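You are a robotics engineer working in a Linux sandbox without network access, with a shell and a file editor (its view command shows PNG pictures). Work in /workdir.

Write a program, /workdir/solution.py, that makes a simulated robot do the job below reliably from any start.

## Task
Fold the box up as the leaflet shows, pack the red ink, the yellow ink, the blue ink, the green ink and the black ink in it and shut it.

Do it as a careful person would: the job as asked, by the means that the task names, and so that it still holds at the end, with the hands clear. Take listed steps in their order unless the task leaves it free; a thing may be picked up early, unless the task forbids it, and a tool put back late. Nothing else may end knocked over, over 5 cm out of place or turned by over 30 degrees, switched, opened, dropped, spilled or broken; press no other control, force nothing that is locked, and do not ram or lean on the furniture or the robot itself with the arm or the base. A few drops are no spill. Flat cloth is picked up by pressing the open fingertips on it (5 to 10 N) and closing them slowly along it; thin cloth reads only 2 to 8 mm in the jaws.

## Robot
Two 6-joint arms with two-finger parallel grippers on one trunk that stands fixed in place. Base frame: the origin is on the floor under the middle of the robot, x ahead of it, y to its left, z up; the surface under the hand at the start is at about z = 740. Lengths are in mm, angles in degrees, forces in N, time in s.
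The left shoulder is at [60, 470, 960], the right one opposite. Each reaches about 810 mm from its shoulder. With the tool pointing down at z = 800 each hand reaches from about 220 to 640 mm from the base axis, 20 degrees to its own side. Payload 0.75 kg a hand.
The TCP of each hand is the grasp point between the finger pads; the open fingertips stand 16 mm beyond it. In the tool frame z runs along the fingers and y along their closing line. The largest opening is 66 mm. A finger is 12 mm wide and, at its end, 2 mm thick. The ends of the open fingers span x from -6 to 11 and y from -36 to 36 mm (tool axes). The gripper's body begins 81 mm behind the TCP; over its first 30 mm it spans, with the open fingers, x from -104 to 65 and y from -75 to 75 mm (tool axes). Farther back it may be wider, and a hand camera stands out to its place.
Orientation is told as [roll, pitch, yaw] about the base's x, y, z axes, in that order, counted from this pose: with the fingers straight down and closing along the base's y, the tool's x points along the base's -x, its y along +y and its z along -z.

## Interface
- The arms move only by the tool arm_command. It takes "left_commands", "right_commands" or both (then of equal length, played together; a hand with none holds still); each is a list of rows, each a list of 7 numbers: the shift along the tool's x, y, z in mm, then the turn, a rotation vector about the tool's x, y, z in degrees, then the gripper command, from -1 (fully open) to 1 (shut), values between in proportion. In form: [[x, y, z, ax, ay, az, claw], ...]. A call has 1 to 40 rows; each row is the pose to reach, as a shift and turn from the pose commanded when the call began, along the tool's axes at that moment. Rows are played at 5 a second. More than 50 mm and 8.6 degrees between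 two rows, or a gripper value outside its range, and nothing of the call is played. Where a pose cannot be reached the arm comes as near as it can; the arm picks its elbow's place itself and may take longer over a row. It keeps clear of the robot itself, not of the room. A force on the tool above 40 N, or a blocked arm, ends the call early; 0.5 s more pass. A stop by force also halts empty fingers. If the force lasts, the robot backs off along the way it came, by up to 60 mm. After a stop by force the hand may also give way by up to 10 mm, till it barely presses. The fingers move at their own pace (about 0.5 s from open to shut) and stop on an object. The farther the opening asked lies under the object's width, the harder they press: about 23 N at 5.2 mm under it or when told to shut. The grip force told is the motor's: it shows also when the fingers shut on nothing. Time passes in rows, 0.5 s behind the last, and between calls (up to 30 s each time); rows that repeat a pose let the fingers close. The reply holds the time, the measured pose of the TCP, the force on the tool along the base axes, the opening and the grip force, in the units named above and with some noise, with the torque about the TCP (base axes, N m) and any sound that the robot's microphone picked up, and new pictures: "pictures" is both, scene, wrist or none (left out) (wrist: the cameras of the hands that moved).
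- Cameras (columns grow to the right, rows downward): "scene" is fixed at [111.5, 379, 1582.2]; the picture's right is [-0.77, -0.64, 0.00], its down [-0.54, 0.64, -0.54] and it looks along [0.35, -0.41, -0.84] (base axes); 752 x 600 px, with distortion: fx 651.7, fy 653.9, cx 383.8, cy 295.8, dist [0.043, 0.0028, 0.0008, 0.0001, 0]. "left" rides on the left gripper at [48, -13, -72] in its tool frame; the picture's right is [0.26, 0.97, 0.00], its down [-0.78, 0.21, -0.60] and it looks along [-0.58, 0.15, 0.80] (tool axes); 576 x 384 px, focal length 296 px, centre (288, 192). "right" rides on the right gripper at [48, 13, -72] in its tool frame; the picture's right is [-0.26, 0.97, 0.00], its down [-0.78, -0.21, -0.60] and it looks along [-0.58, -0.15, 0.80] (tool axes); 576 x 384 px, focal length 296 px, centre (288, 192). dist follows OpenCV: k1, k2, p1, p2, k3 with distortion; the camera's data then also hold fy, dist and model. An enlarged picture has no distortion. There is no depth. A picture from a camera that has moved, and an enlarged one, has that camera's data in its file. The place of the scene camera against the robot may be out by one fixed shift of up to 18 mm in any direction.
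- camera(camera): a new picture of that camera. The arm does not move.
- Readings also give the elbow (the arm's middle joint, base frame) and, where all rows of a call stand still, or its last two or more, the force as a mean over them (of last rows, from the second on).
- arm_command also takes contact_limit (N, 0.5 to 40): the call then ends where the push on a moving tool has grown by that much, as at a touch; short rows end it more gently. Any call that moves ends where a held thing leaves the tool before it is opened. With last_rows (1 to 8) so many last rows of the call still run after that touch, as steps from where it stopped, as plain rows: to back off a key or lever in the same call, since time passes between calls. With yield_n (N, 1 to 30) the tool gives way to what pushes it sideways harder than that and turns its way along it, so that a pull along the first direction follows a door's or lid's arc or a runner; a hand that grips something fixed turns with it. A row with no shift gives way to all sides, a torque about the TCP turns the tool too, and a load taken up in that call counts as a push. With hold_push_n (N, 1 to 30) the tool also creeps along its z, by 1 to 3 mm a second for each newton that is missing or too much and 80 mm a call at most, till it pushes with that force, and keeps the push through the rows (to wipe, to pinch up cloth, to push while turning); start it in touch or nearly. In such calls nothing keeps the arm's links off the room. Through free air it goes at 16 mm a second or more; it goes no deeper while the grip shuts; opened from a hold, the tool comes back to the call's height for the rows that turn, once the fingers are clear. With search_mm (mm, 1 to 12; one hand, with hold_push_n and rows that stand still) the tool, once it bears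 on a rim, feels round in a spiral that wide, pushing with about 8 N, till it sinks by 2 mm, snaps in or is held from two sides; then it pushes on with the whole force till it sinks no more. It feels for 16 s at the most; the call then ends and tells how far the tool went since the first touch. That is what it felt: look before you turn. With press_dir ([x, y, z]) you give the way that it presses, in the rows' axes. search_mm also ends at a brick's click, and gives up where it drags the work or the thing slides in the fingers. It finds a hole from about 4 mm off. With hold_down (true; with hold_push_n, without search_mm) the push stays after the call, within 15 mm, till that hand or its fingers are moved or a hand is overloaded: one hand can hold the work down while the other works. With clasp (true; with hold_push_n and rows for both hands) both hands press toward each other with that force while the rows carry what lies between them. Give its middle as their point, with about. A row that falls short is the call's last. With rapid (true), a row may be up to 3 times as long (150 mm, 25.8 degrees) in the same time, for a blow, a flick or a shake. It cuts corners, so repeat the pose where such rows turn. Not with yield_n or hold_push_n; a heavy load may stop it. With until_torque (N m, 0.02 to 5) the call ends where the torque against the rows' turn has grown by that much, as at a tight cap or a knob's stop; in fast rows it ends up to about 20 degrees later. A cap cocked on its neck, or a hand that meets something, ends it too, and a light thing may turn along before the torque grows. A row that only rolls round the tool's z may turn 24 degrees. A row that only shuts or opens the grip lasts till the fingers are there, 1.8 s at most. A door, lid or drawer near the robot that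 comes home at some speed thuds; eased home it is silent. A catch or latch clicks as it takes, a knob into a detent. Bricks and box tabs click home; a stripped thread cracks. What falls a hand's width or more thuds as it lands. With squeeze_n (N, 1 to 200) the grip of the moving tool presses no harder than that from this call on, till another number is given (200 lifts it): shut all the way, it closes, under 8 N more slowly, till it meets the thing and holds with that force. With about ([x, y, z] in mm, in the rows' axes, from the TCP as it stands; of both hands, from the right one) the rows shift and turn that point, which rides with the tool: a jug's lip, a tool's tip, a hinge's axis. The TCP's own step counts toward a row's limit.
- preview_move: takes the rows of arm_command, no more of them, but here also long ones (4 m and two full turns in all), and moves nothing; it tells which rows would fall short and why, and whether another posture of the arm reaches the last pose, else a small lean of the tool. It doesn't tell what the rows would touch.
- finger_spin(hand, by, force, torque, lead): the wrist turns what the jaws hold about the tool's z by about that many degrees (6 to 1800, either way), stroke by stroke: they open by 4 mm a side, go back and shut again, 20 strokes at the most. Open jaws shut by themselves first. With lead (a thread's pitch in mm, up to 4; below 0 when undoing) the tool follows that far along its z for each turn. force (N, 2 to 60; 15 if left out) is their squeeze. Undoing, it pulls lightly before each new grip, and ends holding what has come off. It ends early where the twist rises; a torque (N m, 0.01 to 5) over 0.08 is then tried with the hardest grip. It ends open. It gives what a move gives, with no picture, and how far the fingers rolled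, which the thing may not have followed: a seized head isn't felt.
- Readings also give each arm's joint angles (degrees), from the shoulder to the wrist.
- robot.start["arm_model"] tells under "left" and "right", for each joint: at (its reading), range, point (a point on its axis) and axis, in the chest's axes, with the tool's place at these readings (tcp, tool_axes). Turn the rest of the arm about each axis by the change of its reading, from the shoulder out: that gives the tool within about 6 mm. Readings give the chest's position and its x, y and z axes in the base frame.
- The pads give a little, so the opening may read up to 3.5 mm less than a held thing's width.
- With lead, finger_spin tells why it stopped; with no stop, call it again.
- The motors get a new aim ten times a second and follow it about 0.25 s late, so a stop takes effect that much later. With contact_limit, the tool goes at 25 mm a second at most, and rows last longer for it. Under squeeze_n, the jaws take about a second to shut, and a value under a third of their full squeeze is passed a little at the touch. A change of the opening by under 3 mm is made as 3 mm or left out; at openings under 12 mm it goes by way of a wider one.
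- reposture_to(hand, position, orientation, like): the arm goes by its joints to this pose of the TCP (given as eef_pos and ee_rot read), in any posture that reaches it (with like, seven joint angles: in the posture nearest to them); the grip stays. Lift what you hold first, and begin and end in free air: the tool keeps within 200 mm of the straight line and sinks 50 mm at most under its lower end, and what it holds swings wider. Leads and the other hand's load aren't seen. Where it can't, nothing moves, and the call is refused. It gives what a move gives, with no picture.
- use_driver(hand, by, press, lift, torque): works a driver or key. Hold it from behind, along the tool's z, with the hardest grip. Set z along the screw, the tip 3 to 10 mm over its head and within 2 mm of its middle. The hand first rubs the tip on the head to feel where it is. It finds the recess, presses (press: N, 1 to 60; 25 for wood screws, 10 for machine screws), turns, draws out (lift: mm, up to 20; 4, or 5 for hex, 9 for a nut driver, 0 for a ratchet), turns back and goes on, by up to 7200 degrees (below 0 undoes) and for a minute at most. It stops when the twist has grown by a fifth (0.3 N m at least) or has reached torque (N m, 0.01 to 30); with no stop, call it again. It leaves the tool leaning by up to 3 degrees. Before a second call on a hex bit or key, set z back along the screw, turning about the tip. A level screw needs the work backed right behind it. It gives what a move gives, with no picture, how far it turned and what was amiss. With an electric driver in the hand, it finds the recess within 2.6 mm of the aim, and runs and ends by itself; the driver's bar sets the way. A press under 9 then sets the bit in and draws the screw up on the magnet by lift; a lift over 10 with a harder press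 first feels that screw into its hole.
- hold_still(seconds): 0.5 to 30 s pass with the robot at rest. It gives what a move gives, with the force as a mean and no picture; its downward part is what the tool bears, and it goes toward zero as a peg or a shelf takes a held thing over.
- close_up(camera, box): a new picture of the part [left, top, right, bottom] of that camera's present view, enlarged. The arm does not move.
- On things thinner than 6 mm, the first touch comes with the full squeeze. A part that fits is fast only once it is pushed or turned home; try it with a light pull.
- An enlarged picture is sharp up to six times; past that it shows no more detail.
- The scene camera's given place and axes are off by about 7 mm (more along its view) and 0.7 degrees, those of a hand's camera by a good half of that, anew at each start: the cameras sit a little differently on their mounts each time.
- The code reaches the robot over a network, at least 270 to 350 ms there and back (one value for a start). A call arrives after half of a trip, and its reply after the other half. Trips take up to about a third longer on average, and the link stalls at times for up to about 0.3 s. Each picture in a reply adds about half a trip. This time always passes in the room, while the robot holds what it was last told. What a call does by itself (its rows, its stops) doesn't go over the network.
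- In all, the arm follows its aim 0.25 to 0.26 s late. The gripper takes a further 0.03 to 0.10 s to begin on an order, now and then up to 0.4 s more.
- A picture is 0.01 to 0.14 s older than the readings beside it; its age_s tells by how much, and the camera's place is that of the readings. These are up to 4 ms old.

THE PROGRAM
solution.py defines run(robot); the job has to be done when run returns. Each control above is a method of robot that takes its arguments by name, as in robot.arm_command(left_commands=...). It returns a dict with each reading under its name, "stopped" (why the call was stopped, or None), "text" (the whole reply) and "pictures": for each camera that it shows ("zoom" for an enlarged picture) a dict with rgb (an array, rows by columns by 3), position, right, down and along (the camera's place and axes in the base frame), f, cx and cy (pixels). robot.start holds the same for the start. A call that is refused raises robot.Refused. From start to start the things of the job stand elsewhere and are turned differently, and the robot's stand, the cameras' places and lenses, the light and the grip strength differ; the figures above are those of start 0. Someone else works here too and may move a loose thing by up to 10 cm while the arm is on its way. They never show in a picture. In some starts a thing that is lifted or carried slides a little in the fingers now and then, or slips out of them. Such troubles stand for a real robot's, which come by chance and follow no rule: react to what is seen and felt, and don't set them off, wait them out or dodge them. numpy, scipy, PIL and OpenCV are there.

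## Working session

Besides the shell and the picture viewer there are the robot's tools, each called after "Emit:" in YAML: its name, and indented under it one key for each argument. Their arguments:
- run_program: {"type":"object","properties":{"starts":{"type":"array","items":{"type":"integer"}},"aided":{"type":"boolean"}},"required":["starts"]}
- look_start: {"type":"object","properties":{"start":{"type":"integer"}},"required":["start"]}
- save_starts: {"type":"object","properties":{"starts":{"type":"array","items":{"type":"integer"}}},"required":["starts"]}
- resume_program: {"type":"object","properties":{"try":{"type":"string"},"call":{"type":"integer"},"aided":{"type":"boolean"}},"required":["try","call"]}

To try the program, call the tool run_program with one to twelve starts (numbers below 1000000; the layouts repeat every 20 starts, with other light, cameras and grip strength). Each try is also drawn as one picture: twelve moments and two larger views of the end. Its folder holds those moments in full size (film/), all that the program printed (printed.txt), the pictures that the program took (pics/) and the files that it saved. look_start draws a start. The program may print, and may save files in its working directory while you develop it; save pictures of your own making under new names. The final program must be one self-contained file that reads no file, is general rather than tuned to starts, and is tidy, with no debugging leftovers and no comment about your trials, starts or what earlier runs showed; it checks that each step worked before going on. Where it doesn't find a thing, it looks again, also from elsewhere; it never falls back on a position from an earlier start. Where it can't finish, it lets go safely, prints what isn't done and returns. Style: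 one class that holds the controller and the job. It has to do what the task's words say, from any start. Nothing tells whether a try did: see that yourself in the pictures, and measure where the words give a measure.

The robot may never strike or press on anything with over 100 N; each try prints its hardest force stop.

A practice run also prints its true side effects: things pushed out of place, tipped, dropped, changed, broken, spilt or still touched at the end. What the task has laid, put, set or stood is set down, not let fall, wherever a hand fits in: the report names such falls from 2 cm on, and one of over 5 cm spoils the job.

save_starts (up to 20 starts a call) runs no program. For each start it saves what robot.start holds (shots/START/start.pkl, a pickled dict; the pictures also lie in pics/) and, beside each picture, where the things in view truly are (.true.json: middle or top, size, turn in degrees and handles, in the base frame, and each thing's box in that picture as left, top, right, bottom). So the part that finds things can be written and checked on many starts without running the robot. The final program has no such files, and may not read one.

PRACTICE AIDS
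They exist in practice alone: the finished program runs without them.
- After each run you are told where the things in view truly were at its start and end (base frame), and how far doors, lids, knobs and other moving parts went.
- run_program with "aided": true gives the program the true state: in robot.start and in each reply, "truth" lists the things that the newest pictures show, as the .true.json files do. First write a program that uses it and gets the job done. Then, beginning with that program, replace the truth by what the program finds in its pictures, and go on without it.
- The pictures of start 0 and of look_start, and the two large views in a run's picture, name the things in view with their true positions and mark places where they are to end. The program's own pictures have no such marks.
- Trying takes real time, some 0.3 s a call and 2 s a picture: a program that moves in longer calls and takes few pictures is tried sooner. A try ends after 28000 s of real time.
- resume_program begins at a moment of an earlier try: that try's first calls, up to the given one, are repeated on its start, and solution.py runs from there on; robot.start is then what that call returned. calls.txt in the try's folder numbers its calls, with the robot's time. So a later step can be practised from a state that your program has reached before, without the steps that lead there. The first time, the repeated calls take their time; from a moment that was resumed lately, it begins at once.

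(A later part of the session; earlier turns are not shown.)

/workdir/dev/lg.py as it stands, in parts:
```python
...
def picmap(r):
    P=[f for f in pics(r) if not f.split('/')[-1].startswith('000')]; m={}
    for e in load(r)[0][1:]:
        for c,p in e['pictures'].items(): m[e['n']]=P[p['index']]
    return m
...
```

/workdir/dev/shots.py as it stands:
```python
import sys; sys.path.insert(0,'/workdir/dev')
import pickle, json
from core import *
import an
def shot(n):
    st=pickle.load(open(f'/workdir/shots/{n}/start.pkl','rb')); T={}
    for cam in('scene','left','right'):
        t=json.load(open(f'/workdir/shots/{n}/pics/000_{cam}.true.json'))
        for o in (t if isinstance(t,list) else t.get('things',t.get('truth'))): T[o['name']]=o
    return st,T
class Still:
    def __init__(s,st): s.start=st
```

```bash
cd /workdir/dev; cat parts/65* parts/70* parts/75* parts/90* tail.py
```

```text
    # ---------------------------------------------------------------- folding the lid

    def carry_box(self, goal, tilt=0.0):
        """The waypoint at which the left hand, pinching the front wall, has the box at this pose, tipped forward by `tilt`."""
        return Waypoint(goal @ hinge([0, -73, 0], 0, tilt) @ self.wall_grip, None, (0.0, 0.0, -5.0))

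    def hold_tray(self):
        """Pinches the front wall with the left hand and draws the box to the station for the lid."""
        if self.holding["left"] != "wall":
            if self.angles.get("back wall", 0.0) < 15:
                self.stand_by()
            if not self.at_ease("left", self.straddle(-57, 10, 24).pose) and not self.lies_at("lid", 35.0) and len(self.packed) < len(INKS):
                self.drag(self.station("lid"), [{"right": (0, 20)}])
            self.travel("left", self.raised("left", self.straddle(-57, 10, 24).pose, 75), 24)
            self.check_box()
            self.move("left", self.straddle(-57, 58, 24), self.straddle(-57, 10, 24), step=10)
            self.holding["left"] = "wall"
            self.move("left", *[self.straddle(-67.5, 10, 0)] * 3, step=5)
            if not 4.0 < self.reading["left_opening"] < 15.0:
                raise GiveUp("the left hand has missed the front wall")
            self.find_box()
        self.wall_grip = inverse(self.box) @ self.target("left")
        if not self.lies_at("lid", 8.0):
            self.move("left", self.carry_box(self.station("lid")), step=8)
            self.place_box(self.station("lid"))
            self.find_box()
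            self.wall_grip = inverse(self.box) @ self.target("left")
        self.move("left", self.carry_box(self.box))

    def raise_lid(self):
        """Tips the tray so that the lid leaves the table, and sweeps the lid up from below."""
        def hook(angle, radius=200.0):
            c, s = np.cos(np.radians(angle)), np.sin(np.radians(angle))
            return self.at(shift(0, 71.5 + radius * c, radius * s) @ facing(270, np.interp(angle, [15, 100], [38, 72]), 0), 0.0)

        self.hold_tray()
        start = self.angles.get("back wall", 0.0)
        self.travel("right", self.box @ shift(0, 325, 40) @ facing(270, 38, 0), 0.0, 120 + 2 * start)
        if start < 15:
            self.move("left", self.carry_box(self.box, 19), step=6)
        self.move("right", self.at(shift(0, 310, 14) @ facing(270, 38, 0)), hook(4, 190), hook(12, 195), step=12)
        self.trace("right", "under")
        self.play({"left": self.plan("left", [self.carry_box(self.box)], 6), "right": self.plan("right", [hook(a) for a in (16, 20, 25)], 8)})
        radius = 200.0 if self.angles.get("flap", 0.0) < 20 else 165.0
        self.move("right", *[hook(a, radius) for a in np.linspace(32, 100, 11)])
        self.trace("right", "100")
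        self.wait(SETTING_TIME)
        self.move("right", *[hook(a, radius) for a in np.linspace(92, 45, 7)], hook(42, 260))
        self.angles.setdefault("lid", -1.0)
        self.find_box("back wall")

    def on_panel(self, name, angles, point, along, opening):
        """A waypoint with the fingers on either face of a panel, for the creases' angles."""
        panel = panel_poses({**self.angles, **angles})[name]
        return self.at(panel @ aim([*point, CARD / 2], [*along, 0], UP), opening)

    def pinch_panel(self, name, point):
        """Takes a panel of the raised lid between the right hand's fingers, coming from beyond the flap."""
        self.hold_tray()
        self.swing("right", point(self.angles.get(name, 0.0), 44, -80 if "wing" in name else -45).pose, 44)
        self.check_box()
        start = self.angles.get(name, 0.0)
        self.move("right", point(start, 44, -20), point(start, 44), step=14)
        self.grip("right", 0, 4)
        self.trace("right", "gripped")
        return start

    def fold_wing(self, side):
        """Pinches a wing of the raised lid and turns it about its crease."""
        name, top = SIDES[side] + " wing", 156.0

        def point(angle, opening, depth=19.0):
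            lean = np.radians(30.0 * angle / top)
            way = np.array([-side * np.sin(lean), -np.cos(lean)])
            wall = self.angles["back wall"] + (side < 0) * np.interp(angle, [85, top], [0, 18])
            return self.on_panel(name, {name: angle, "back wall": wall}, [side * 110, 220] + (depth - 19.0) * way, way, opening)

        start = self.pinch_panel(name, point)
        self.move("right", *[point(a, 0) for a in np.linspace(10, top, 15) if a > start])
        self.trace("right", "top")
        self.wait(SETTING_TIME + 5)
        self.move("right", *[point(a, 0) for a in np.linspace(top - 10, 90, 5)])
        self.move("right", point(90, 20), point(90, 20), point(90, 20, -80), step=16)
        self.angles[name] = 85.0
        self.find_box("back wall", name)

    def fold_flap(self):
        """Pinches the flap and turns it about its crease while the lid sinks back."""
        top = 125.0

        def point(angle, opening, depth=20.0, wall=None):
            if wall is None:
                wall = np.interp(angle, [self.angles.get("flap", 0.0), top], [self.angles["back wall"], 18.0])
            return self.on_panel("flap", {"flap": angle, "back wall": wall}, [0, 294 - depth], [0, -1], opening)

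        start = self.pinch_panel("flap", point)
        self.move("right", *[point(a, 0) for a in np.linspace(10, top, 13) if a > start])
        self.trace("right", "top")
        self.wait(SETTING_TIME + 5)
        self.move("right", *[point(a, 0, wall=w) for a, w in np.linspace((top - 10, 22), (72, 45), 5)])
        self.move("right", point(72, 24, wall=45), point(72, 24, wall=45), point(72, 24, -40, 45), step=16)
        self.angles["flap"] = 70.0
        self.find_box("back wall", "flap")

    # ---------------------------------------------------------------- moving the inks

    def pot_grips(self, hand, spot, tree, opening):
        """For each lean of the hand, the roomiest pose that holds a pot standing on `spot`, and its room."""
        shape, grips = hand_shape(opening), {}
        for lean in (0, 10, 20, 30, 35, 40, 45, 50):
            for swivel in range(-90, 91, 10):
                grip = shift(*spot + 7 * UP) @ facing(self.outward(hand, spot) + swivel, 90 - lean)
                if self.at_ease(hand, grip) and self.at_ease(hand, shift(z=65) @ grip) and not self.meets_leaflet(grip, shape):
                    room = clearance(tree, grip, shape, 10.0) - 0.02 * abs(swivel) - 0.06 * lean
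                    if room > grips.get(lean, (-9,))[0]:
                        grips[lean] = room, grip
        return grips

    def plan_carry(self, colour, goal):
        """The room, the hand and the two poses that are best for taking a pot to a goal; None if no hand reaches both."""
        tree, options = self.obstacles(colour), []
        for hand in HANDS:
            take, put = self.pot_grips(hand, self.inks[colour], tree, 56.0), self.pot_grips(hand, goal, tree, 50.0)
            options += [(min(take[lean][0], put[lean][0]) - 3.0 * (hand == "right"), hand, take[lean][1], put[lean][1]) for lean in take if lean in put]
        return max(options, key=lambda option: option[0], default=None)

    def has_pot(self, hand):
        return 30.0 < self.reading[hand + "_opening"] < 47.0

    def set_down(self, hand, put):
        self.move(hand, shift(z=18) @ put, step=14)
        self.move(hand, put, step=7)
        self.grip(hand, 50, 3)
        self.move(hand, shift(z=30) @ put, self.rise(hand, 75), step=14)

    def look_at_pot(self, hand, colour, grip):
        """Looks at a pot from above its grip, and from elsewhere if it is not seen there. Tells how far it was from its known place."""
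        known, above = self.inks[colour], self.raised(hand, grip @ shift(z=-75), 75)
        self.travel(hand, above, FULL_OPEN, 95)
        self.wait(0.5)
        if colour not in self.note_inks([self.hand_view(hand)]):
            self.survey_inks([colour])
            self.park(OTHER[hand])
            self.travel(hand, above, FULL_OPEN)
        return np.linalg.norm(self.inks[colour] - known)

    def draw_out(self, colour):
        """Slides a pot that no hand can take toward the open table, with shut fingertips pressed on its top."""
        spot, tree, shape, options = self.inks[colour], self.obstacles(colour), hand_shape(0.0), []
        way = max((60.0 * heading(a, 0) for a in (150, 135, 165, 120, 180, 105, 90)),
                  key=lambda way: min(tree.query(np.linspace(spot + way / 2, spot + way, 4))[0].min(), 2.0 * POT_RADIUS))
        for hand, swivel, dip in product(HANDS, range(-40, 41, 10), (60, 52, 45, 38)):
            touch = shift(*spot + (POT_HEIGHT + 2) * UP) @ facing(self.outward(hand, spot) + swivel, dip)
            if all(self.at_ease(hand, shift(*s) @ touch) for s in (0 * UP, 50 * UP, way)) and not self.meets_leaflet(touch, shape):
                options.append((clearance(tree, touch, shape, 20.0) + 0.1 * dip, hand, touch))
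        if not options:
            raise OutOfReach(f"no hand reaches the {colour} ink")
        _, hand, touch = max(options, key=lambda option: option[0])
        self.park(OTHER[hand])
        if self.look_at_pot(hand, colour, touch) < 10.0:
            touch[:2, 3] = self.inks[colour][:2]
            self.grip(hand, 0)
            self.move(hand, shift(z=20) @ touch, step=12)
            self.move(hand, touch, Waypoint(touch, None, -7 * UP), Waypoint(shift(*way) @ touch, None, -7 * UP), shift(*way) @ touch, step=5)
            self.trace(hand, "drawn")
            self.inks[colour] = spot + way
            self.look_at_pot(hand, colour, shift(*way) @ touch)

    def carrying_path(self, start, goal):
        """The fingertips' places from over one spot to over another: low over the table, and high from well before the box on."""
        places = np.linspace(start, goal, 25)
        x, y, _ = apply(inverse(self.box), places).T
        distance = np.hypot(np.maximum(np.abs(x) - 93, 0), np.maximum(-73 - y, 0))
        high = ramp(distance, POT_RADIUS + 70, POT_RADIUS + 30) * bool(self.angles)
        places[:, 2] = self.table + 7 + LOW_CARRY + (HIGH_CARRY - LOW_CARRY) * high
        return places

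    def carry(self, colour, goal):
        """Takes a pot to a goal."""
        for _ in range(3):
            plan = self.plan_carry(colour, goal)
            if plan is None:
                self.draw_out(colour)
                continue
            _, hand, take, put = plan
            self.log("carry", colour, hand, round(plan[0], 1), take[:3, 3], put[:3, 3], take[:3, 2])
            self.park(OTHER[hand])
            if self.look_at_pot(hand, colour, take) < 10.0:
                break
        else:
            raise GiveUp(f"the {colour} ink is not where it was seen")
        take[:2, 3] = self.inks[colour][:2]
        path = self.carrying_path(take[:3, 3], put[:3, 3])
        over_take, over_put = pose(take[:3, :3], path[0]), pose(put[:3, :3], path[-1])
        opening = FULL_OPEN if clearance(self.obstacles(colour), take, hand_shape(FULL_OPEN), 9.0) > 6.0 else 55.0
        self.move(hand, Waypoint(shift(z=12) @ over_take, opening), shift(z=30) @ take, take, step=12)
        self.grip(hand, 0, 5)
        self.trace(hand, "took")
        try:
            if not self.has_pot(hand):
                raise GiveUp(f"the {colour} ink was missed")
            self.move(hand, over_take, step=12)
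            self.glide(hand, path[1:-1], over_put)
            self.check_arrival(hand)
            if not self.has_pot(hand):
                raise GiveUp(f"the {colour} ink has slipped")
            self.set_down(hand, put)
        except GiveUp:
            if self.has_pot(hand):
                self.move(hand, self.rise(hand, 7 + HIGH_CARRY), self.raised(hand, take, 7 + HIGH_CARRY), step=14)
                self.set_down(hand, take)
            raise
        self.inks[colour] = goal
        self.look_at_pot(hand, colour, put)

    def room_map(self):
        """For each place on the table map, how far a pot there would stand from where the box and the fingers must go."""
        def distance(shapes):
            zone = np.ones(TABLE_MAP.shape[:2], np.uint8)
            for box, outline in shapes:
                cells = (apply(box, np.c_[outline, 0 * outline[:, 0]]) - TABLE_MAP[0, 0])[:, 1::-1] / MAP_STEP
                cv2.fillPoly(zone, [np.round(cells).astype(np.int32)], 0)
            return MAP_STEP * cv2.distanceTransform(zone, cv2.DIST_L2, 5) - POT_RADIUS

        outlines = {"near side": np.maximum(OUTLINE, [-112, -999]), "roll": PANELS["floor"][3], "lid": PANELS["floor"][3]}
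        stations = [(self.station(name), outlines.get(name, OUTLINE)) for name in STATIONS]
        return np.minimum(distance(stations) - 24.0, distance([(blend(self.box, stations[0][0], s), OUTLINE) for s in np.linspace(0, 1, 9)]) - 3.0)

    def in_the_way(self, colour):
        """Whether a pot stands where the box is to be folded."""
        row, column = np.clip((self.inks[colour] - TABLE_MAP[0, 0])[:2] / MAP_STEP, 0, np.array(self.bare.shape) - 1).astype(int)
        return self.room_map()[row, column] < 0

    def put_aside(self, colour):
        """Moves a pot to a bare place on the table, out of the way."""
        free = (cv2.distanceTransform(self.bare, cv2.DIST_L2, 5) * MAP_STEP > POT_RADIUS + 9) & (self.room_map() > 6)
        places = TABLE_MAP[free & (TABLE_MAP[..., 0] > 240) & (TABLE_MAP[..., 0] < 590) & (TABLE_MAP[..., 1] > 0)] + self.table * UP
        spacing = cKDTree([spot for other, spot in self.inks.items() if other != colour]).query(places)[0]
        cost = np.linalg.norm(places - self.inks[colour], axis=1) + 0.3 * np.abs(places[:, 1] - 110) + 8.0 * np.maximum(72 - spacing, 0)
        cost[spacing < 50] = np.inf
        while np.isfinite(cost).any():
            place = places[cost.argmin()]
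            if self.plan_carry(colour, place):
                return self.carry(colour, place)
            cost[np.linalg.norm(places - place, axis=1) < 40] = np.inf
        self.draw_out(colour)

    def seat(self, colour):
        """The place in the box nearest to a pot's own at which it clears the pots that are in."""
        own = np.array([*SEATS[INKS.index(colour)], CARD])
        places = block((-56, -34, CARD), (56, 40, CARD), 2.0)
        cost = np.linalg.norm(places - own, axis=1)
        for other in self.packed:
            cost += 4.0 * np.maximum(2 * POT_RADIUS + 6 - np.linalg.norm(apply(self.box, places) - self.inks[other], axis=1), 0)
        return apply(self.box, places[cost.argmin()])

    def pack(self, colour):
        """Puts a pot on its seat in the box."""
        if self.holding["left"] or not self.lies_at("lid", 25.0):
            self.park("right")
            self.hold_tray()
            self.let_go("left")
            self.travel("left", self.box @ shift(0, -70, 130) @ facing(90, 65), FULL_OPEN)
            self.find_box()
        self.carry(colour, self.seat(colour))
        self.find_box()
        miss = np.linalg.norm(self.inks[colour] - self.seat(colour))
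        self.log("packed", colour, miss)
        if self.in_box(self.inks[colour]) and miss < (12.0 if len(self.packed) < 4 else 20.0):
            self.packed.add(colour)

    # ---------------------------------------------------------------- shutting

    def behind_lid(self, wall, lid, gap=0.0, push=0.0, stance=None):
        """A waypoint with the right hand's upper fingertip behind the lid; a stance gives its distance from the crease, its dip and opening."""
        radius, dip, opening = stance or [np.interp(wall + lid, [42, 96, 154], row) for row in ((116, 75, 48), (22, 35, 47), (36, 60, 64))]
        panel = panel_poses({"back wall": wall, "lid": lid})["lid"]
        tip = apply(panel, [0, 119.5 + radius, -gap - 1.0])
        return self.at(shift(*tip) @ facing(270, dip, 90) @ shift(y=-opening / 2), opening, push * panel[:3, 2])

    def in_front(self, y, z, push=0.0):
        """A waypoint with the left hand's fingertips side by side, pointing at the box's front."""
        return self.at(shift(0, y, z) @ facing(90, 36, 0), 50.0, (0, push, 0))

    def lid_slope(self):
        """How far the lid has turned from lying flat on the table; 180 is shut."""
        return self.angles.get("back wall", 0.0) + self.angles.get("lid", 0.0)

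    def set_ajar(self):
        """Pushes the back wall upright and the lid most of the way over with the right hand, while the left backs the box."""
        wall, lid = self.angles["back wall"], min(self.angles["lid"], 56.0)
        stance = (25, 35, 36) if lid > 25 else None
        start = self.behind_lid(wall, lid, 25 if stance else 16, stance=stance or (170, 22, 36))
        self.travel("left", self.in_front(-115, 60).pose, 50.0)
        self.park("right")
        self.travel("right", start.pose, start.opening)
        self.check_box()
        if self.lid_slope() < 150:
            self.move("left", self.in_front(-88, 38), self.in_front(-76.5, 38), step=10)
        self.move("right", self.behind_lid(wall, lid, 10, 0, stance), self.behind_lid(min(wall + 6, 88), lid, 0, 0, stance), step=12)
        upright = max(lid, 8.0)
        self.move("right", *[self.behind_lid(*w, 0, 0, stance) for w in np.linspace((min(wall + 12, 88), lid), (88, upright), 8)], step=16)
        self.trace("right", "up")
        self.move("right", *[self.behind_lid(88, a, 0, 3) for a in np.linspace(upright, 65, 6)[1:]], step=8)
        self.trace("right", "ajar")
        self.angles.update({"back wall": 87.0, "lid": max(self.lid_slope() - 87.0, 63.0)})

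    def lift_flap(self):
        """Lifts a flap that hangs outside the front wall, and the lid with it, on the left hand's lower finger."""
        def spatula(y, z):
            return self.at(shift(0, y, z) @ facing(90, 24, -90) @ shift(y=-FULL_OPEN / 2), FULL_OPEN)

        self.travel("left", spatula(-125, 50).pose, FULL_OPEN)
        self.move("left", spatula(-112, 22), spatula(-80, 22), step=12)
        self.move("left", spatula(-77, 30), spatula(-76, 56), spatula(-70, 82), step=5)
        self.trace("left", "lifted")
        self.wait(2)
        self.move("left", spatula(-125, 82), step=12)
        self.travel("left", self.in_front(-115, 70).pose, 50.0)
        self.find_box("lid", "flap")

    def tuck_flap(self):
        """Bends the flap of the ajar lid in with the left hand and follows it down behind the front wall. Tells whether it went in."""
        def on_flap(lid, flap, gap=0.0, push=0.0):
            _, y, z = apply(panel_poses({"back wall": 87.0, "lid": lid, "flap": flap})["flap"], [0, 284.0, -gap - 2.0])
            return self.in_front(y, max(z, 57.0), push)

        lid, flap = self.lid_slope() - 87.0, np.clip(self.angles["flap"], 50, 80)
        self.move("left", self.in_front(-105, 55), self.in_front(-110, 90), on_flap(lid, flap, 16), on_flap(lid, flap, 2), step=14)
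        self.trace("left", "at flap")
        self.move("left", on_flap(lid + 1, 90, 0, 4), on_flap(lid + 3, 112, 0, 5), step=4)
        self.trace("left", "bent")
        for y, z, lower in ((-53, 68, 70), (-57, 55, 79)):
            z = min(z, self.target("left")[2, 3] - self.table)
            self.play({"left": self.plan("left", [self.in_front(y, z, 4)], 4), "right": self.plan("right", [self.behind_lid(88, lower, 0, 3)], 4)})
            self.trace("left", f"tuck {lower}")
        height = self.where("left")[2, 3] - self.table
        self.move("left", self.in_front(-105, 88), step=10)
        self.trace("left", "off")
        self.angles.update({"back wall": 87.0, "lid": 80.0, "flap": 90.0})
        self.find_box("flap")
        return height < 65.0 and self.angles["flap"] > 72.0

    def shut(self):
        """Sets the lid ajar, tucks its flap in and presses it down."""
        if not self.lies_at("lid", 35.0) and self.lid_slope() < 125:
            self.hold_tray()
        self.set_ajar()
        self.find_box()
        for _ in range(3):
            if self.lid_slope() > 160:
                self.lift_flap()
            if self.tuck_flap():
                break
            self.move("right", self.behind_lid(88, 62), step=6)
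            self.angles["flap"] = 65.0
            self.find_box("lid", "flap")
        else:
            raise GiveUp("the flap does not go in")
        self.move("right", self.behind_lid(88, 90, 0, 9), step=4)
        self.trace("right", "down")
        self.wait(5)
        self.move("right", *[self.behind_lid(88, 90, gap, 0, (48, 47, FULL_OPEN)) for gap in (0, 0, 15)], self.rise("right", 140))
        self.move("left", self.in_front(-130, 130))
        self.wait(3)
        self.angles.update({"back wall": 88.0, "lid": 92.0, "flap": 88.0})
        self.find_box("lid")
        if self.lid_slope() < 160:
            self.wait(5)
            self.angles.update({"back wall": 52.0, "lid": 52.0, "flap": 60.0})
            self.find_box("back wall", "lid")

    # ---------------------------------------------------------------- the job

    def open_steps(self):
        """The steps that are still to do, in the leaflet's order: what each is, and the method and arguments that do it."""
        angle = lambda name: self.angles.get(name, 0.0)
        if not self.set_creases:
            if angle("front wall") < 10:
                yield from ((f"put the {colour} ink aside", self.put_aside, colour) for colour in INKS if self.in_the_way(colour))
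                for side in (-1, 1):
                    wall = SIDES[side] + " side"
                    if angle(wall) < 60:
                        yield f"stand the {wall} up", self.fold_side, side
                    elif angle(wall) < 79.5 and not any("ear" in name for name in self.angles) and self.tries[f"fold the {wall} further"] < 2:
                        yield f"fold the {wall} further", self.fold_side, side
                for side in (1, -1):
                    wall = SIDES[side] + " side"
                    yield from ((f"fold the {SIDES[side]} {ENDS[end]} ear in", self.fold_ear, side, end)
                                for end in (side, -side) if angle(f"{SIDES[side]} {ENDS[end]} ear") < 70)
                    if angle(wall) < 78 and self.tries[f"straighten the {wall}"] < 2:
                        yield f"straighten the {wall}", self.nudge_side, side
            if angle("front wall") < 33:
                yield "raise the front wall", self.raise_front
            if angle("wall top") + angle("inner wall") < 24 and self.tries["crease the front wall's top"] < 3:
                yield "crease the front wall's top", self.crease_wall_top
            yield "roll the front wall in till it clicks", self.roll_front
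        if angle("lid") < 25:
            wings = [side for side in (1, -1) if angle(SIDES[side] + " wing") < 72]
            if angle("back wall") < (36 if wings else 20):
                yield "raise the back wall", self.raise_lid
            yield from ((f"fold the {SIDES[side]} wing in", self.fold_wing, side) for side in wings)
            if angle("flap") < 55:
                yield "fold the flap", self.fold_flap
        yield from ((f"pack the {colour} ink", self.pack, colour) for colour in INKS if colour not in self.packed)
        if self.lid_slope() < 174:
            yield "shut the lid", self.shut

    def free_hands(self):
        """Opens both hands a little and lifts them off whatever they touch."""
        for hand in HANDS:
            for opening in (26.0, 45.0, FULL_OPEN):
                try:
                    self.move(hand, self.target(hand))
                    self.grip(hand, max(opening, self.opening[hand], self.reading[hand + "_opening"] + 8), 4)
                    self.move(hand, self.rise(hand, 150), step=12)
                    self.anchor(hand)
                    break
                except (GiveUp, self.robot.Refused):
                    continue
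            self.holding[hand] = None

    def take_stock(self):
        """Finds the box, its creases and the pots again after a step went wrong."""
        self.free_hands()
        for hand in HANDS:
            self.park(hand)
        loose = [name for name in CREASES if name in self.angles and name not in self.set_creases]
        for hand, y in (("left", -170), ("right", 200)):
            self.travel(hand, self.within_reach(hand, self.box @ shift(0, y, 245) @ facing(90 * np.sign(-y), 80)), FULL_OPEN)
        self.find_box(*loose)
        self.note_inks([self.hand_view("left"), self.scene_view()])

    def work(self):
        for hand in HANDS:
            self.anchor(hand)
            self.park(hand)
        self.calibrate()
        self.find_leaflet(self.scene_view())
        self.survey_inks()
        self.carry_on()

    def carry_on(self):
        troubled = False
        while True:
            what, method, *arguments = ("find the box again", self.take_stock) if troubled else next(self.open_steps(), (None, None))
            if what is None:
                return
            self.tries[what] += 1
            if self.tries[what] > (25 if troubled else 6):
                raise GiveUp(f"could not {what}")
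            self.begin(what)
            try:
                method(*arguments)
                troubled = False
            except (GiveUp, self.robot.Refused) as trouble:
                print(f"Trying to {what}: {trouble}")
                troubled = True

    def run(self):
        try:
            self.work()
        except (GiveUp, self.robot.Refused) as reason:
            left = [step[0] for step in self.open_steps()] if len(self.inks) == len(INKS) else ["the whole job"]
            print(f"Stopped: {reason}. Not done: {'; '.join(left)}.")
        self.free_hands()
        for hand in HANDS:
            with suppress(GiveUp, self.robot.Refused):
                self.park(hand)


def run(robot):
    InkBoxPacker(robot).run()
```

```bash
cd /workdir/dev; cat lg.py | head -70; cat t1.py; cat x1.py; ls /workdir/runs 2>/dev/null | tail -12; ls /workdir
```

```text
import sys,glob,pickle; sys.path.insert(0,'/workdir/dev')
from core import *
import shots
np.set_printoptions(precision=0,suppress=True,linewidth=200)
def folder(r): 
    a,b=r.split('_'); return glob.glob(f'/workdir/runs/{int(a):03d}_start{b}')[0]
def load(r): return pickle.load(open(folder(r)+'/log.pkl','rb'))
def job(e):
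    j=InkBoxPacker.__new__(InkBoxPacker); j.__dict__.update(pickle.loads(e['state'])); j.reading=e; return j
def show(r,a,b):
    for e in load(r)[0]:
        if a<=e['n']<=b and 'state' in e and 'left_eef_pos' in e and e['call'] not in('camera','close_up'):
            j=job(e); s=f"{e['n']} {e['call'][:4]}"
            for h in HANDS: s+=f" | {(inverse(j.box)@j.where(h))[:3,3]} aim{(inverse(j.box)@j.target(h))[:3,3]} F{j.box[:3,:3].T@e[h+'_force']} op{e[h+'_opening']:.0f}/{e[h+'_finger_force']:.0f}"
            print(s.replace('. ',' ').replace('.]',']').replace('  ',' '))
def pics(r): return sorted(glob.glob(folder(r)+'/pics/*.png'))
def sheet(files,cols=3,w=560,out='/workdir/v.png'):
    ims=[cv2.imread(f) if isinstance(f,str) else f for f in files]; ims=[cv2.resize(i,(w,int(i.shape[0]*w/i.shape[1])),interpolation=cv2.INTER_AREA) for i in ims]; h=max(i.shape[0] for i in ims)
    ims=[cv2.copyMakeBorder(i,0,h-i.shape[0],0,0,0) for i in ims]
    for i,f in zip(ims,files):
        if isinstance(f,str): cv2.putText(i,f.split('/')[-1][:-4],(5,18),0,.6,(0,0,255),2)
    ims+=[0*ims[0]]*(-len(ims)%cols); cv2.imwrite(out,np.vstack([np.hstack(ims[i:i+cols]) for i in range(0,len(ims),cols)]))
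def picmap(r):
    P=[f for f in pics(r) if not f.split('/')[-1].startswith('000')]; m={}
    for e in load(r)[0][1:]:
        for c,p in e['pictures'].items(): m[e['n']]=P[p['index']]
    return m
if __name__=='__main__':
    if sys.argv[1]=='p': m=picmap(sys.argv[2]); sheet([m[n] for n in m if any(a<=n<=b for a,b in eval(sys.argv[3]))],int(sys.argv[4]) if len(sys.argv)>4 else 3,int(sys.argv[5]) if len(sys.argv)>5 else 480)
    else: show(sys.argv[1],int(sys.argv[2]),int(sys.argv[3]))
from lg import *
for r,a,b in (('55_47',548,570),('55_54',470,490),('55_45',398,418)):
    print(r)
    for e in load(r)[0]:
        if a<=e['n']<=b and 'state' in e and e['call']=='arm_command':
            j=job(e); T={x['name']:x for x in e.get('truth') or []}
            print(e['n'],(inverse(j.box)@j.where('right'))[:3,3],j.box[:3,:3].T@e['right_force'],round(e['right_opening']),(inverse(j.box)@j.where('left'))[:3,3],T['box']['centre'],T['box']['tilt'],[round(T[k]['now']) for k in ('box front wall','box right back ear','box left back ear','box right front ear','box left front ear') if k in T],e['extra'])
STOP="raise the back"; MAXTR=2; MAXT=1200
_begin=Dev.begin
def begin(s,what):
    _begin(s,what)
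    if what.startswith('roll') and s.tries[what]>1: raise KeyboardInterrupt
Dev.begin=begin
053_start36
053_start37
053_start39
054_start24
055_start41
055_start43
055_start45
055_start47
055_start49
055_start52
055_start54
055_start57
all.png
cmp
dev
geo.py
pics
pr
runs
shots
solution.py
start0
v.png
v2.png
```

```bash
cd /workdir/dev; cat harness.py; cat build.py; sed -n 30,125p parts/10*
```

```text
import pickle, traceback, time, os
np.set_printoptions(precision=1, suppress=True, linewidth=250)
NAMES = {'box front wall': 'front wall', 'box wall top': 'wall top', 'box inner wall': 'inner wall', 'box back wall': 'back wall', 'box lid': 'lid', 'box lid flap': 'flap'}
for a, b in (('right', 'near'), ('left', 'far')):
    NAMES.update({f'box {a} side': f'{b} side', f'box {a} front ear': f'{b} front ear', f'box {a} back ear': f'{b} back ear', f'box {a} lid wing': f'{b} wing'})
SHORT = {n: ''.join(w[0] for w in n.split()) for n in CREASES}; SHORT.update({'lid': 'lid', 'flap': 'flap', 'near wing': 'nW', 'far wing': 'fW'})
class Spy:
    def __init__(s, robot, n0=0):
        s._r = robot; s.start = robot.start; s.Refused = robot.Refused; s.n = n0; s.log = []; s.fits = []; s.truth = {}; s.tag = ''; s.job = None; s.shown = {}; s.npic = 0
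        s.note('start', {}, robot.start)
    def note(s, name, kw, r):
        for t in r.get('truth', []) or []: s.truth[t['name']] = dict(t, n=s.n)
        if name != 'start':
            for c, p in (r.get('pictures') or {}).items(): p['index'] = s.npic; p['n'] = s.n; s.npic += 1
        e = {k: v for k, v in r.items() if k != 'text'}; e['pictures'] = {c: {k: v for k, v in p.items() if k != 'rgb'} for c, p in (r.get('pictures') or {}).items()}
        extra = [l[:110] for l in r['text'].split('\n') if l and not l.startswith(('time_s', 'left_', 'right_', 'chest', 'left joints', 'right joints')) and 'times; it has' not in l and not l.startswith('stops so far')]
        if extra and name not in ('start', 'camera', 'close_up'): print('   !', s.n, extra)
        e.update(tag=s.tag, call=name, n=s.n, extra=extra)
        j = s.job
        if j is not None: e.update(state=pickle.dumps({k: v for k, v in j.__dict__.items() if k not in ('robot', 'bare', 'reading', 'scene') and not callable(v)}))
        s.log.append(e)
    def __getattr__(s, name):
        f = getattr(s._r, name)
        def call(**kw):
            r = f(**kw); s.n += 1; s.note(name, kw, r); return r
        return call
class Dev(InkBoxPacker):
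    dry = False; fix = np.eye(4)
    def ck(s, name=None):
        if s.dry: return
        d = {k: v for k, v in s.__dict__.items() if k != 'robot' and not callable(v)}; d['reading'] = {k: v for k, v in s.reading.items() if k != 'pictures'}
        d['bare'] = np.packbits(s.bare)
        pickle.dump((s.robot.n, d, s.robot.truth), open(f'ck_{name or s.robot.n}.pkl', 'wb'))
    def begin(s, what):
        s.robot.tag = what; s.ck(); print('==', s.robot.n, 't%.0f' % s.reading['time_s'], what)
        s.robot.troubles = getattr(s.robot.job, '_tr', 0) + (what == 'find the box again'); s._tr = s.robot.troubles
        if STOP and what.startswith(STOP) or s._tr > MAXTR or s.reading['time_s'] > MAXT: raise KeyboardInterrupt
    def vary(s, *options):
        v = options[int(abs(s.shoulder['left'][0] * 1000) + sum(p[0] for p in s.inks.values()) / 3) % len(options)]; print('   vary', v); return v
    def log(s, *a):
        print('  ', s.robot.n, *a)
    def true_box(s):
        b = s.robot.truth['box']; return s.fix @ pose(turn(2, b['yaw']), [*b['centre'][:2], 740])
    def true_angles(s): return {NAMES[k]: t['now'] for k, t in s.robot.truth.items() if k in NAMES}
    def ang(s):
        out = []
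        for n, a in s.true_angles().items():
            if abs(a - s.robot.shown.get(n, 0)) >= 2.5: out.append(f"{SHORT[n]}={a:.0f}"); s.robot.shown[n] = a
        return ' '.join(out)
    def trace(s, hand, note, frame=np.eye(4), attitude=np.eye(4)):
        if s.dry: return
        aided = 'box' in s.robot.truth
        B = s.true_box() if aided else s.box; W = inverse(frame) @ inverse(B) @ s.where(hand) @ inverse(attitude); d = inverse(s.box) @ B
        print('  ', s.robot.n, note, W[:3, 3].round().astype(int), 'F', ((B @ frame)[:3, :3].T @ s.reading[hand + '_force']).round().astype(int), s.ang(), 'd(%.0f %.0f %.0f)' % (d[0, 3], d[1, 3], yaw_of(d)),
              'op%.0f/%.0f' % (s.reading[hand + '_opening'], s.reading[hand + '_finger_force']) if s.opening[hand] < 65 else '')
    def fit_box(s, views, box, angles, creases):
        out = InkBoxPacker.fit_box(s, views, box, angles, creases)
        if not getattr(s, 'noted', False):
            s.robot.fits.append(dict(n=s.robot.n, tag=s.robot.tag, views=[{k: v for k, v in w.items() if k not in ('rgb', 'level', 'clues')} for w in views], box=box, angles=dict(angles), creases=creases,
                set_creases=set(s.set_creases), out=out, truth=(s.true_box(), s.true_angles()) if 'box' in s.robot.truth else None))
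        s.noted = True
        return out
    def log_box(s, box, angles, share, names):
        s.noted = False; text = ' '.join(f"{SHORT[n]}:{angles.get(n, 0):.0f}" for n in names); bad = False
        if 'box' in s.robot.truth:
            d = inverse(s.true_box()) @ box; A = s.true_angles(); bad = np.linalg.norm(d[:2, 3]) > 5 or abs(yaw_of(d)) > 2.5
            wrong = {n: angles.get(n, 0) - a for n, a in A.items() if abs(angles.get(n, 0) - a) > (5 if n in names or n == 'back wall' else 10)}
            bad |= any(abs(e) > 12 for e in wrong.values())
            text += ' e(%.0f %.0f %.0f) ' % (d[0, 3], d[1, 3], yaw_of(d)) + ' '.join(f"{SHORT[n]}{e:+.0f}" for n, e in wrong.items()) + ' | ' + s.ang() + (' tilt %d' % s.robot.truth['box']['tilt'] if s.robot.truth['box']['tilt'] else '')
        print('  ', s.robot.n, 'VISION' if bad else 'see', 'q%.2f' % share, '(%.0f %.0f %.0f)' % (box[0, 3], box[1, 3], yaw_of(box) % 360), text)
    def calibrate(s):
        InkBoxPacker.calibrate(s); s.noted = False
        if 'box' in s.robot.truth: s.fix = shift(*(s.box[:3, 3] - s.true_box()[:3, 3])); print('fix', s.fix[:3, 3], 'yaw %.1f' % yaw_of(inverse(s.true_box()) @ s.box))
    def note_inks(s, views):
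        seen = InkBoxPacker.note_inks(s, views); T = s.robot.truth
        print('  ', s.robot.n, 'inks', ' '.join(c + str(s.inks[c][:2].round().astype(int)) + ('e%.0f' % np.linalg.norm((s.inks[c] - apply(s.fix, T[c + ' ink']['centre']))[:2]) if c + ' ink' in T else '') for c in INKS if c in seen))
        return seen
def revive(robot, blob):
    n, d, truth = pickle.loads(blob)
    spy = Spy(robot, n); job = Dev.__new__(Dev); job.__dict__.update(d); job.robot = spy; spy.truth = dict(truth, **spy.truth)
    job.tries = Counter()
    job.bare = np.unpackbits(job.bare)[:TABLE_MAP[..., 0].size].reshape(TABLE_MAP.shape[:2])
    return job
def run(robot):
    job = revive(robot, RESUME) if RESUME else Dev(Spy(robot))
    job.robot.job = job; job._tr = 0
    try: experiment(job)
    except KeyboardInterrupt: pass
    except Exception: print(traceback.format_exc()[-1500:])
    finally:
        pickle.dump((job.robot.log, job.robot.fits), open('log.pkl', 'wb')); job.ck('end'); print('END t%.0f' % job.reading['time_s'], job.robot.n)
STOP = None; MAXTR = 7; MAXT = 2600
def experiment(s):
    if RESUME: s.work = s.carry_on
    s.run()
"""build.py [final | dev | EXP.py [RUNDIR CKNAME]]"""
import sys,glob,pickle,os,re
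os.chdir('/workdir/dev')
core=''.join(open(f).read() for f in sorted(glob.glob('parts/*.py')))
open('core.py','w').write(core)
if len(sys.argv)>1 and sys.argv[1]=='final':
    lines=[l for l in core.split('\n') if not re.match(r'\s*self\.(trace|log|log_box|begin|ck)\(',l)]
    open('../solution.py','w').write('\n'.join(lines)+open('tail.py').read())
elif len(sys.argv)>1:
    res=None
    if len(sys.argv)>2:
        r,st=(sys.argv[2].split('_')+['*'])[:2]
        d=sorted(glob.glob(f'/workdir/runs/{int(r):03d}_start{st}'))[0]; name=sys.argv[3]
        if os.path.exists(f'{d}/ck_{name}.pkl'): res=open(f'{d}/ck_{name}.pkl','rb').read()
        else:
            _,D,_=pickle.load(open(f'{d}/ck_end.pkl','rb')); L=pickle.load(open(d+'/log.pkl','rb'))[0]; n=int(name); T={}
            for e in L:
                if e['n']<=n:
                    for t in e.get('truth') or []: T[t['name']]=dict(t,n=e['n'])
                    if 'left_eef_pos' in e: D['reading']={k:v for k,v in e.items() if k not in('pictures','truth','state')}
                    if 'state' in e: D.update(pickle.loads(e['state']))
            res=pickle.dumps((n,D,T))
        print('resume',os.path.basename(d),'call',pickle.loads(res)[0])
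    open('../solution.py','w').write(core+open('harness.py').read()+f'\nRESUME={res!r}\n'+('' if sys.argv[1]=='dev' else open(sys.argv[1]).read()))
    def read_tcp(self, hand):
        r = Rotation.from_euler("xyz", self.reading[hand + "_ee_rot"], degrees=True).as_matrix()
        return pose(r @ np.diag([-1.0, 1.0, -1.0]), self.reading[hand + "_eef_pos"])

    def read_joints(self, hand):
        coarse = np.array(self.reading[hand + "_joint angles"])[[0, 1, 3, 4, 5, 6]] * JOINT_SIGN[hand]
        fine = self.solve_joints(hand, self.read_tcp(hand), coarse)
        return fine if fine is not None and np.abs(fine - coarse).max() < 0.5 else coarse

    def links(self, hand, q):
        """Elbow, wrist and the pose of the TCP for the joint angles q."""
        r = turn(2, q[0]) @ turn(1, q[1])
        elbow = self.shoulder[hand] + r @ UPPER_ARM
        r = r @ turn(1, q[2])
        wrist = elbow + FOREARM * r[:, 2]
        r = r @ turn(2, q[3]) @ turn(1, q[4]) @ turn(2, q[5])
        return elbow, wrist, pose(r, wrist + WRIST_TO_TCP * r[:, 2])

    def solve_joints(self, hand, tcp, near):
        """The joint angles nearest to `near` that give this TCP pose, or None."""
        w = tcp[:3, 3] - WRIST_TO_TCP * tcp[:3, 2] - self.shoulder[hand]
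        span, upper = np.linalg.norm(w), np.linalg.norm(UPPER_ARM)
        if not 60.0 < span < upper + FOREARM:
            return None
        waist = np.degrees(np.arctan2(w[1], w[0]))
        lean = np.arctan2(np.hypot(w[0], w[1]), w[2])
        first = lean - np.arccos((upper**2 + span**2 - FOREARM**2) / (2 * upper * span))
        second = np.degrees(lean + np.arccos((FOREARM**2 + span**2 - upper**2) / (2 * FOREARM * span)))
        first = np.degrees(first - np.arctan2(UPPER_ARM[0], UPPER_ARM[2]))
        r = (turn(2, waist) @ turn(1, second)).T @ tcp[:3, :3]
        wrist = np.degrees([np.arctan2(r[1, 2], r[0, 2]), np.arccos(np.clip(r[2, 2], -1, 1)),
                            np.arctan2(r[2, 1], -r[2, 0])])
        options = [near[3:] + wrap(o - near[3:]) for o in (wrist, wrist * [1, -1, 1] + [180, 0, 180])]
        return np.r_[waist, first, second - first, min(options, key=lambda o: np.abs(o - near[3:]).sum())]

    def outward(self, hand, point):
        """The azimuth from a shoulder to a point."""
        return np.degrees(np.arctan2(*(point - self.shoulder[hand])[1::-1]))

    def hand_at(self, hand, q):
        """True pose of the point between the fingertips for the joint readings q."""
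        return self.links(hand, q + self.offset[hand])[2] @ self.tool[hand]

    def joints_for(self, hand, target, near):
        q = self.solve_joints(hand, target @ inverse(self.tool[hand]), near + self.offset[hand])
        if q is not None:
            q = q - self.offset[hand]
            allowed = np.clip(q, JOINT_LOW, JOINT_HIGH)
            if np.all(np.abs(q - allowed) <= JOINT_SLACK):
                return allowed
        raise OutOfReach(f"the {hand} hand cannot reach {np.round(target[:3, 3])}")

    def where(self, hand):
        return self.hand_at(hand, self.read_joints(hand))

    def target(self, hand):
        return self.hand_at(hand, self.goal[hand])

    def give(self, hand, q):
        """How far the joints sag under the arm's weight, and how far friction makes them lag (degrees)."""
        elbow, wrist, tcp = self.links(hand, q)
        outward = heading(q[0], 0.0)
        load = outward @ (elbow - self.shoulder[hand] + 0.62 * (wrist - elbow) + 0.1 * (tcp[:3, 3] - wrist)) / 1000.0
        return np.array([0, 0.19 + 3.14 * load, 0.34, 0, 0.07, 0]), JOINT_LAG + [0, 1.87 * max(load, 0.0), 0, 0, 0, 0]

    def strain(self, hand, q, force):
        """How far the joints' aims must lie beyond q for the fingertips to push with this force."""
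        elbow, wrist, _ = self.links(hand, q)
        r, axes = np.eye(3), []
        for axis, angle in zip((2, 1, 1, 2, 1, 2), q):
            axes.append(r[:, axis])
            r = r @ turn(axis, angle)
        levers = (self.hand_at(hand, q)[:3, 3] - np.array([self.shoulder[hand]] * 2 + [elbow] + [wrist] * 3)) / 1000.0
        return np.degrees((np.cross(axes, levers) @ force) / JOINT_STIFFNESS)

    # ---------------------------------------------------------------- motion

    def plan(self, hand, waypoints, step):
        """Rows of (joint angles, opening, force) along straight lines through the waypoints."""
        q, opening, force = self.goal[hand], self.opening[hand], self.force[hand]
        here, rows = self.hand_at(hand, q), []
        for point in waypoints:
            point = point if isinstance(point, Waypoint) else Waypoint(point)
            wider = 0.0 if point.opening is None else point.opening - opening
            harder = np.asarray(point.force, float) - force
            way = inverse(here) @ point.pose
            count = int(np.ceil(max(np.linalg.norm(way[:3, 3]) / step, np.linalg.norm(rotation_vector(way)) / min(5.5, 0.5 * step),
                                    np.linalg.norm(harder) / 6.0, 0.5)))
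            for s in np.arange(1, count + 1) / count:
                q = self.joints_for(hand, blend(here, point.pose, s), q)
                rows.append((q, opening + s * wider, force + s * harder))
            here, (_, opening, force) = point.pose, rows[-1]
        return rows

    def plan_swing(self, hand, target, opening=None):
        """Rows straight through joint space to the target, for long moves in free air."""
```

```bash
cd /workdir/dev; python t1.py 2>&1 | cut -c1-200; /workdir/pr 55_54 | sed -n '/crease the front/,$p' | head -40
```

```text
55_47
548 [ -1. -75.  18.] [ 0. -4. 20.] 33 [  -4. -202.  151.] [337.0, -102.0, 742.0] 0 [40, 83, 84, 84, 84] []
549 [ -1. -75.  18.] [ 6. 10. 21.] 34 [  -4. -202.  151.] [337.0, -102.0, 742.0] 0 [40, 83, 84, 84, 84] []
550 [ -2. -76.  19.] [ 4. 10. 21.] 34 [  46. -172.  141.] [338.0, -101.0, 742.0] 0 [40, 83, 84, 84, 84] []
551 [ -2. -76.  19.] [ 4.  9. 20.] 34 [  47. -173.   51.] [338.0, -101.0, 742.0] 0 [40, 83, 84, 84, 84] []
555 [ -1. -75.  19.] [ 4.  9. 21.] 34 [  47. -143.   49.] [338.0, -101.0, 742.0] 0 [40, 83, 84, 84, 84] []
556 [ -2. -75.  18.] [ 3. 10. 19.] 34 [ 48. -90.  59.] [338.0, -101.0, 742.0] 0 [59, 83, 84, 84, 84] []
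558 [ -2. -76.  18.] [ 1.  7. 19.] 34 [ 48. -89. 128.] [338.0, -101.0, 742.0] 0 [44, 83, 84, 84, 84] []
562 [ -1. -75.  18.] [ 2.  7. 19.] 34 [  -2. -200.  150.] [338.0, -100.0, 742.0] 0 [44, 83, 84, 84, 84] []
563 [ -2. -75.  19.] [-1. -1. -5.] 36 [  -2. -201.  151.] [339.0, -101.0, 742.0] 0 [44, 83, 84, 84, 84] []
564 [ -3. -74. 117.] [ 0. -0. -6.] 36 [  -1. -201.  151.] [339.0, -102.0, 834.0] 5 [44, 83, 84, 84, 84] []
565 [ -3.  19. 121.] [-7. -5. -5.] 0 [  -1. -202.  151.] [339.0, -82.0, 742.0] 0 [83, 84, 83, 84] ['heard: thud']
566 [-2. 21. 76.] [-1. -1.  4.] 0 [  -1. -202.  151.] [339.0, -82.0, 742.0] 0 [83, 84, 83, 84] []
55_54
470 [ -2. -75.  18.] [-3. -3. 19.] 33 [  -2. -205.  149.] [343.0, -101.0, 741.0] 0 [43, 83, 83, 83, 84] []
471 [ -2. -75.  18.] [ 0. 11. 22.] 34 [  -2. -205.  150.] [343.0, -101.0, 741.0] 0 [43, 83, 83, 83, 84] []
472 [ -2. -75.  18.] [-1.  9. 19.] 34 [  46. -173.  140.] [342.0, -101.0, 741.0] 0 [43, 83, 83, 83, 84] []
473 [ -2. -75.  18.] [-1.  8. 19.] 34 [  49. -175.   48.] [342.0, -100.0, 742.0] 0 [43, 83, 83, 83, 84] []
477 [ -3. -74.  18.] [-1.  9. 20.] 34 [  47. -146.   46.] [342.0, -100.0, 742.0] 0 [45, 83, 83, 83, 84] []
478 [ -2. -75.  18.] [ 1. 12. 25.] 34 [ 48. -90.  58.] [342.0, -100.0, 742.0] 0 [63, 83, 83, 84, 84] []
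480 [ -2. -75.  18.] [-0.  7. 18.] 34 [ 47. -89. 128.] [343.0, -99.0, 742.0] 0 [48, 83, 83, 84, 84] []
484 [ -2. -74.  18.] [-0.  6. 18.] 34 [   0. -199.  149.] [342.0, -99.0, 742.0] 0 [48, 83, 83, 84, 84] []
485 [ -1. -74.  19.] [ 0. -1. -7.] 36 [   1. -199.  148.] [342.0, -99.0, 743.0] 1 [48, 83, 83, 84, 84] []
486 [ -1. -74. 118.] [ 1. -0. -5.] 36 [   1. -200.  148.] [343.0, -99.0, 848.0] 6 [48, 83, 83, 84, 84] []
487 [  1.  18. 120.] [-6. -6.  0.] 0 [   1. -200.  148.] [342.0, -180.0, 862.0] 4 [48, 83, 83, 83, 84] []
488 [-1. 20. 74.] [-3. -2.  3.] 0 [   2. -200.  148.] [343.0, -181.0, 817.0] 5 [48, 83, 83, 83, 84] []
55_45
398 [ -0. -76.  38.] [6. 6. 4.] 36 [  -3. -202.  152.] [336.0, -96.0, 741.0] 0 [38, 84, 84, 82, 83] []
399 [ -1. -75.  18.] [ 0. -2. 22.] 34 [  -3. -203.  152.] [336.0, -95.0, 741.0] 0 [38, 84, 84, 82, 83] []
400 [ -1. -75.  18.] [ 5. 13. 24.] 34 [  -3. -203.  152.] [336.0, -95.0, 741.0] 0 [38, 84, 84, 82, 83] []
401 [ -1. -76.  18.] [ 5. 11. 22.] 35 [  46. -170.  140.] [336.0, -95.0, 741.0] 0 [38, 84, 84, 82, 83] []
402 [ -1. -76.  18.] [ 4. 10. 21.] 35 [  47. -171.   53.] [336.0, -95.0, 741.0] 0 [38, 84, 84, 82, 83] []
406 [ -1. -75.  18.] [ 5. 10. 20.] 35 [  48. -142.   51.] [336.0, -94.0, 741.0] 0 [39, 84, 84, 82, 83] []
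407 [ -1. -75.  18.] [ 4. 10. 22.] 34 [ 48. -89.  59.] [336.0, -94.0, 741.0] 0 [60, 84, 84, 82, 83] []
409 [ -1. -75.  18.] [ 2.  8. 21.] 34 [ 49. -89. 128.] [337.0, -94.0, 741.0] 0 [43, 84, 84, 82, 83] []
413 [ -1. -75.  18.] [ 2.  7. 21.] 34 [  -0. -200.  149.] [337.0, -93.0, 741.0] 0 [43, 84, 84, 82, 83] []
414 [ -2. -75.  20.] [-3. -3. -6.] 36 [   1. -201.  149.] [337.0, -94.0, 742.0] 0 [43, 84, 84, 82, 83] []
415 [ -2. -73. 120.] [-1. -2. -5.] 36 [   1. -201.  149.] [337.0, -92.0, 746.0] 1 [40, 84, 84, 82, 83] []
416 [ -2.  19. 120.] [-7. -6. -5.] 0 [   1. -201.  150.] [337.0, -90.0, 742.0] 0 [84, 84, 82, 83] []
417 [-1. 21. 75.] [-1. -1.  3.] 0 [   1. -201.  150.] [337.0, -90.0, 742.0] 0 [40, 84, 84, 82, 83] []
== 456 t856 crease the front wall's top
   468 see q0.84 (341 -102 180)  e(-0 -0 -1)  | fw=43
   476 see q0.88 (340 -101 180)  e(0 -0 0)  | 
   478 bent [ 49 -90  58] F [  5 -12   6] fw=63 wt=57 iw=12 d(-0 0 -0) op16/0
   483 see q0.90 (341 -100 180) wt:35 e(-1 -1 -1)  | fw=48 wt=34 iw=2
== 483 t911 roll the front wall in till it clicks
   493 see q0.84 (341 -180 180)  e(0 -0 -0)  | fw=45
Trying to roll the front wall in till it clicks: the box has moved
== 493 t925 find the box again
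   511 see q0.83 (341 -180 180) fw:44 wt:32 iw:3 ns:82 nfe:83 nbe:82 fs:82 ffe:83 fbe:83 e(0 -0 -0)  | 
   513 inks yellow[309 154]e3 green[592 134]e1 black[332  58]e2
== 513 t963 roll the front wall in till it clicks
END t963 513
```

```bash
cd /workdir/dev; python lg.py p 55_54 "[(481,493)]" 3 600; python - <<'E'
from lg import *
m=picmap('55_54'); print({k:v.split('/')[-1] for k,v in m.items() if 465<k<495})
E
```

```text
{466: '509_left.png', 467: '510_right.png', 468: '511_zoom.png', 475: '518_left.png', 476: '519_zoom.png', 482: '526_left.png', 483: '527_zoom.png', 490: '534_left.png', 491: '535_right.png', 492: '536_zoom.png', 493: '537_scene.png'}
```

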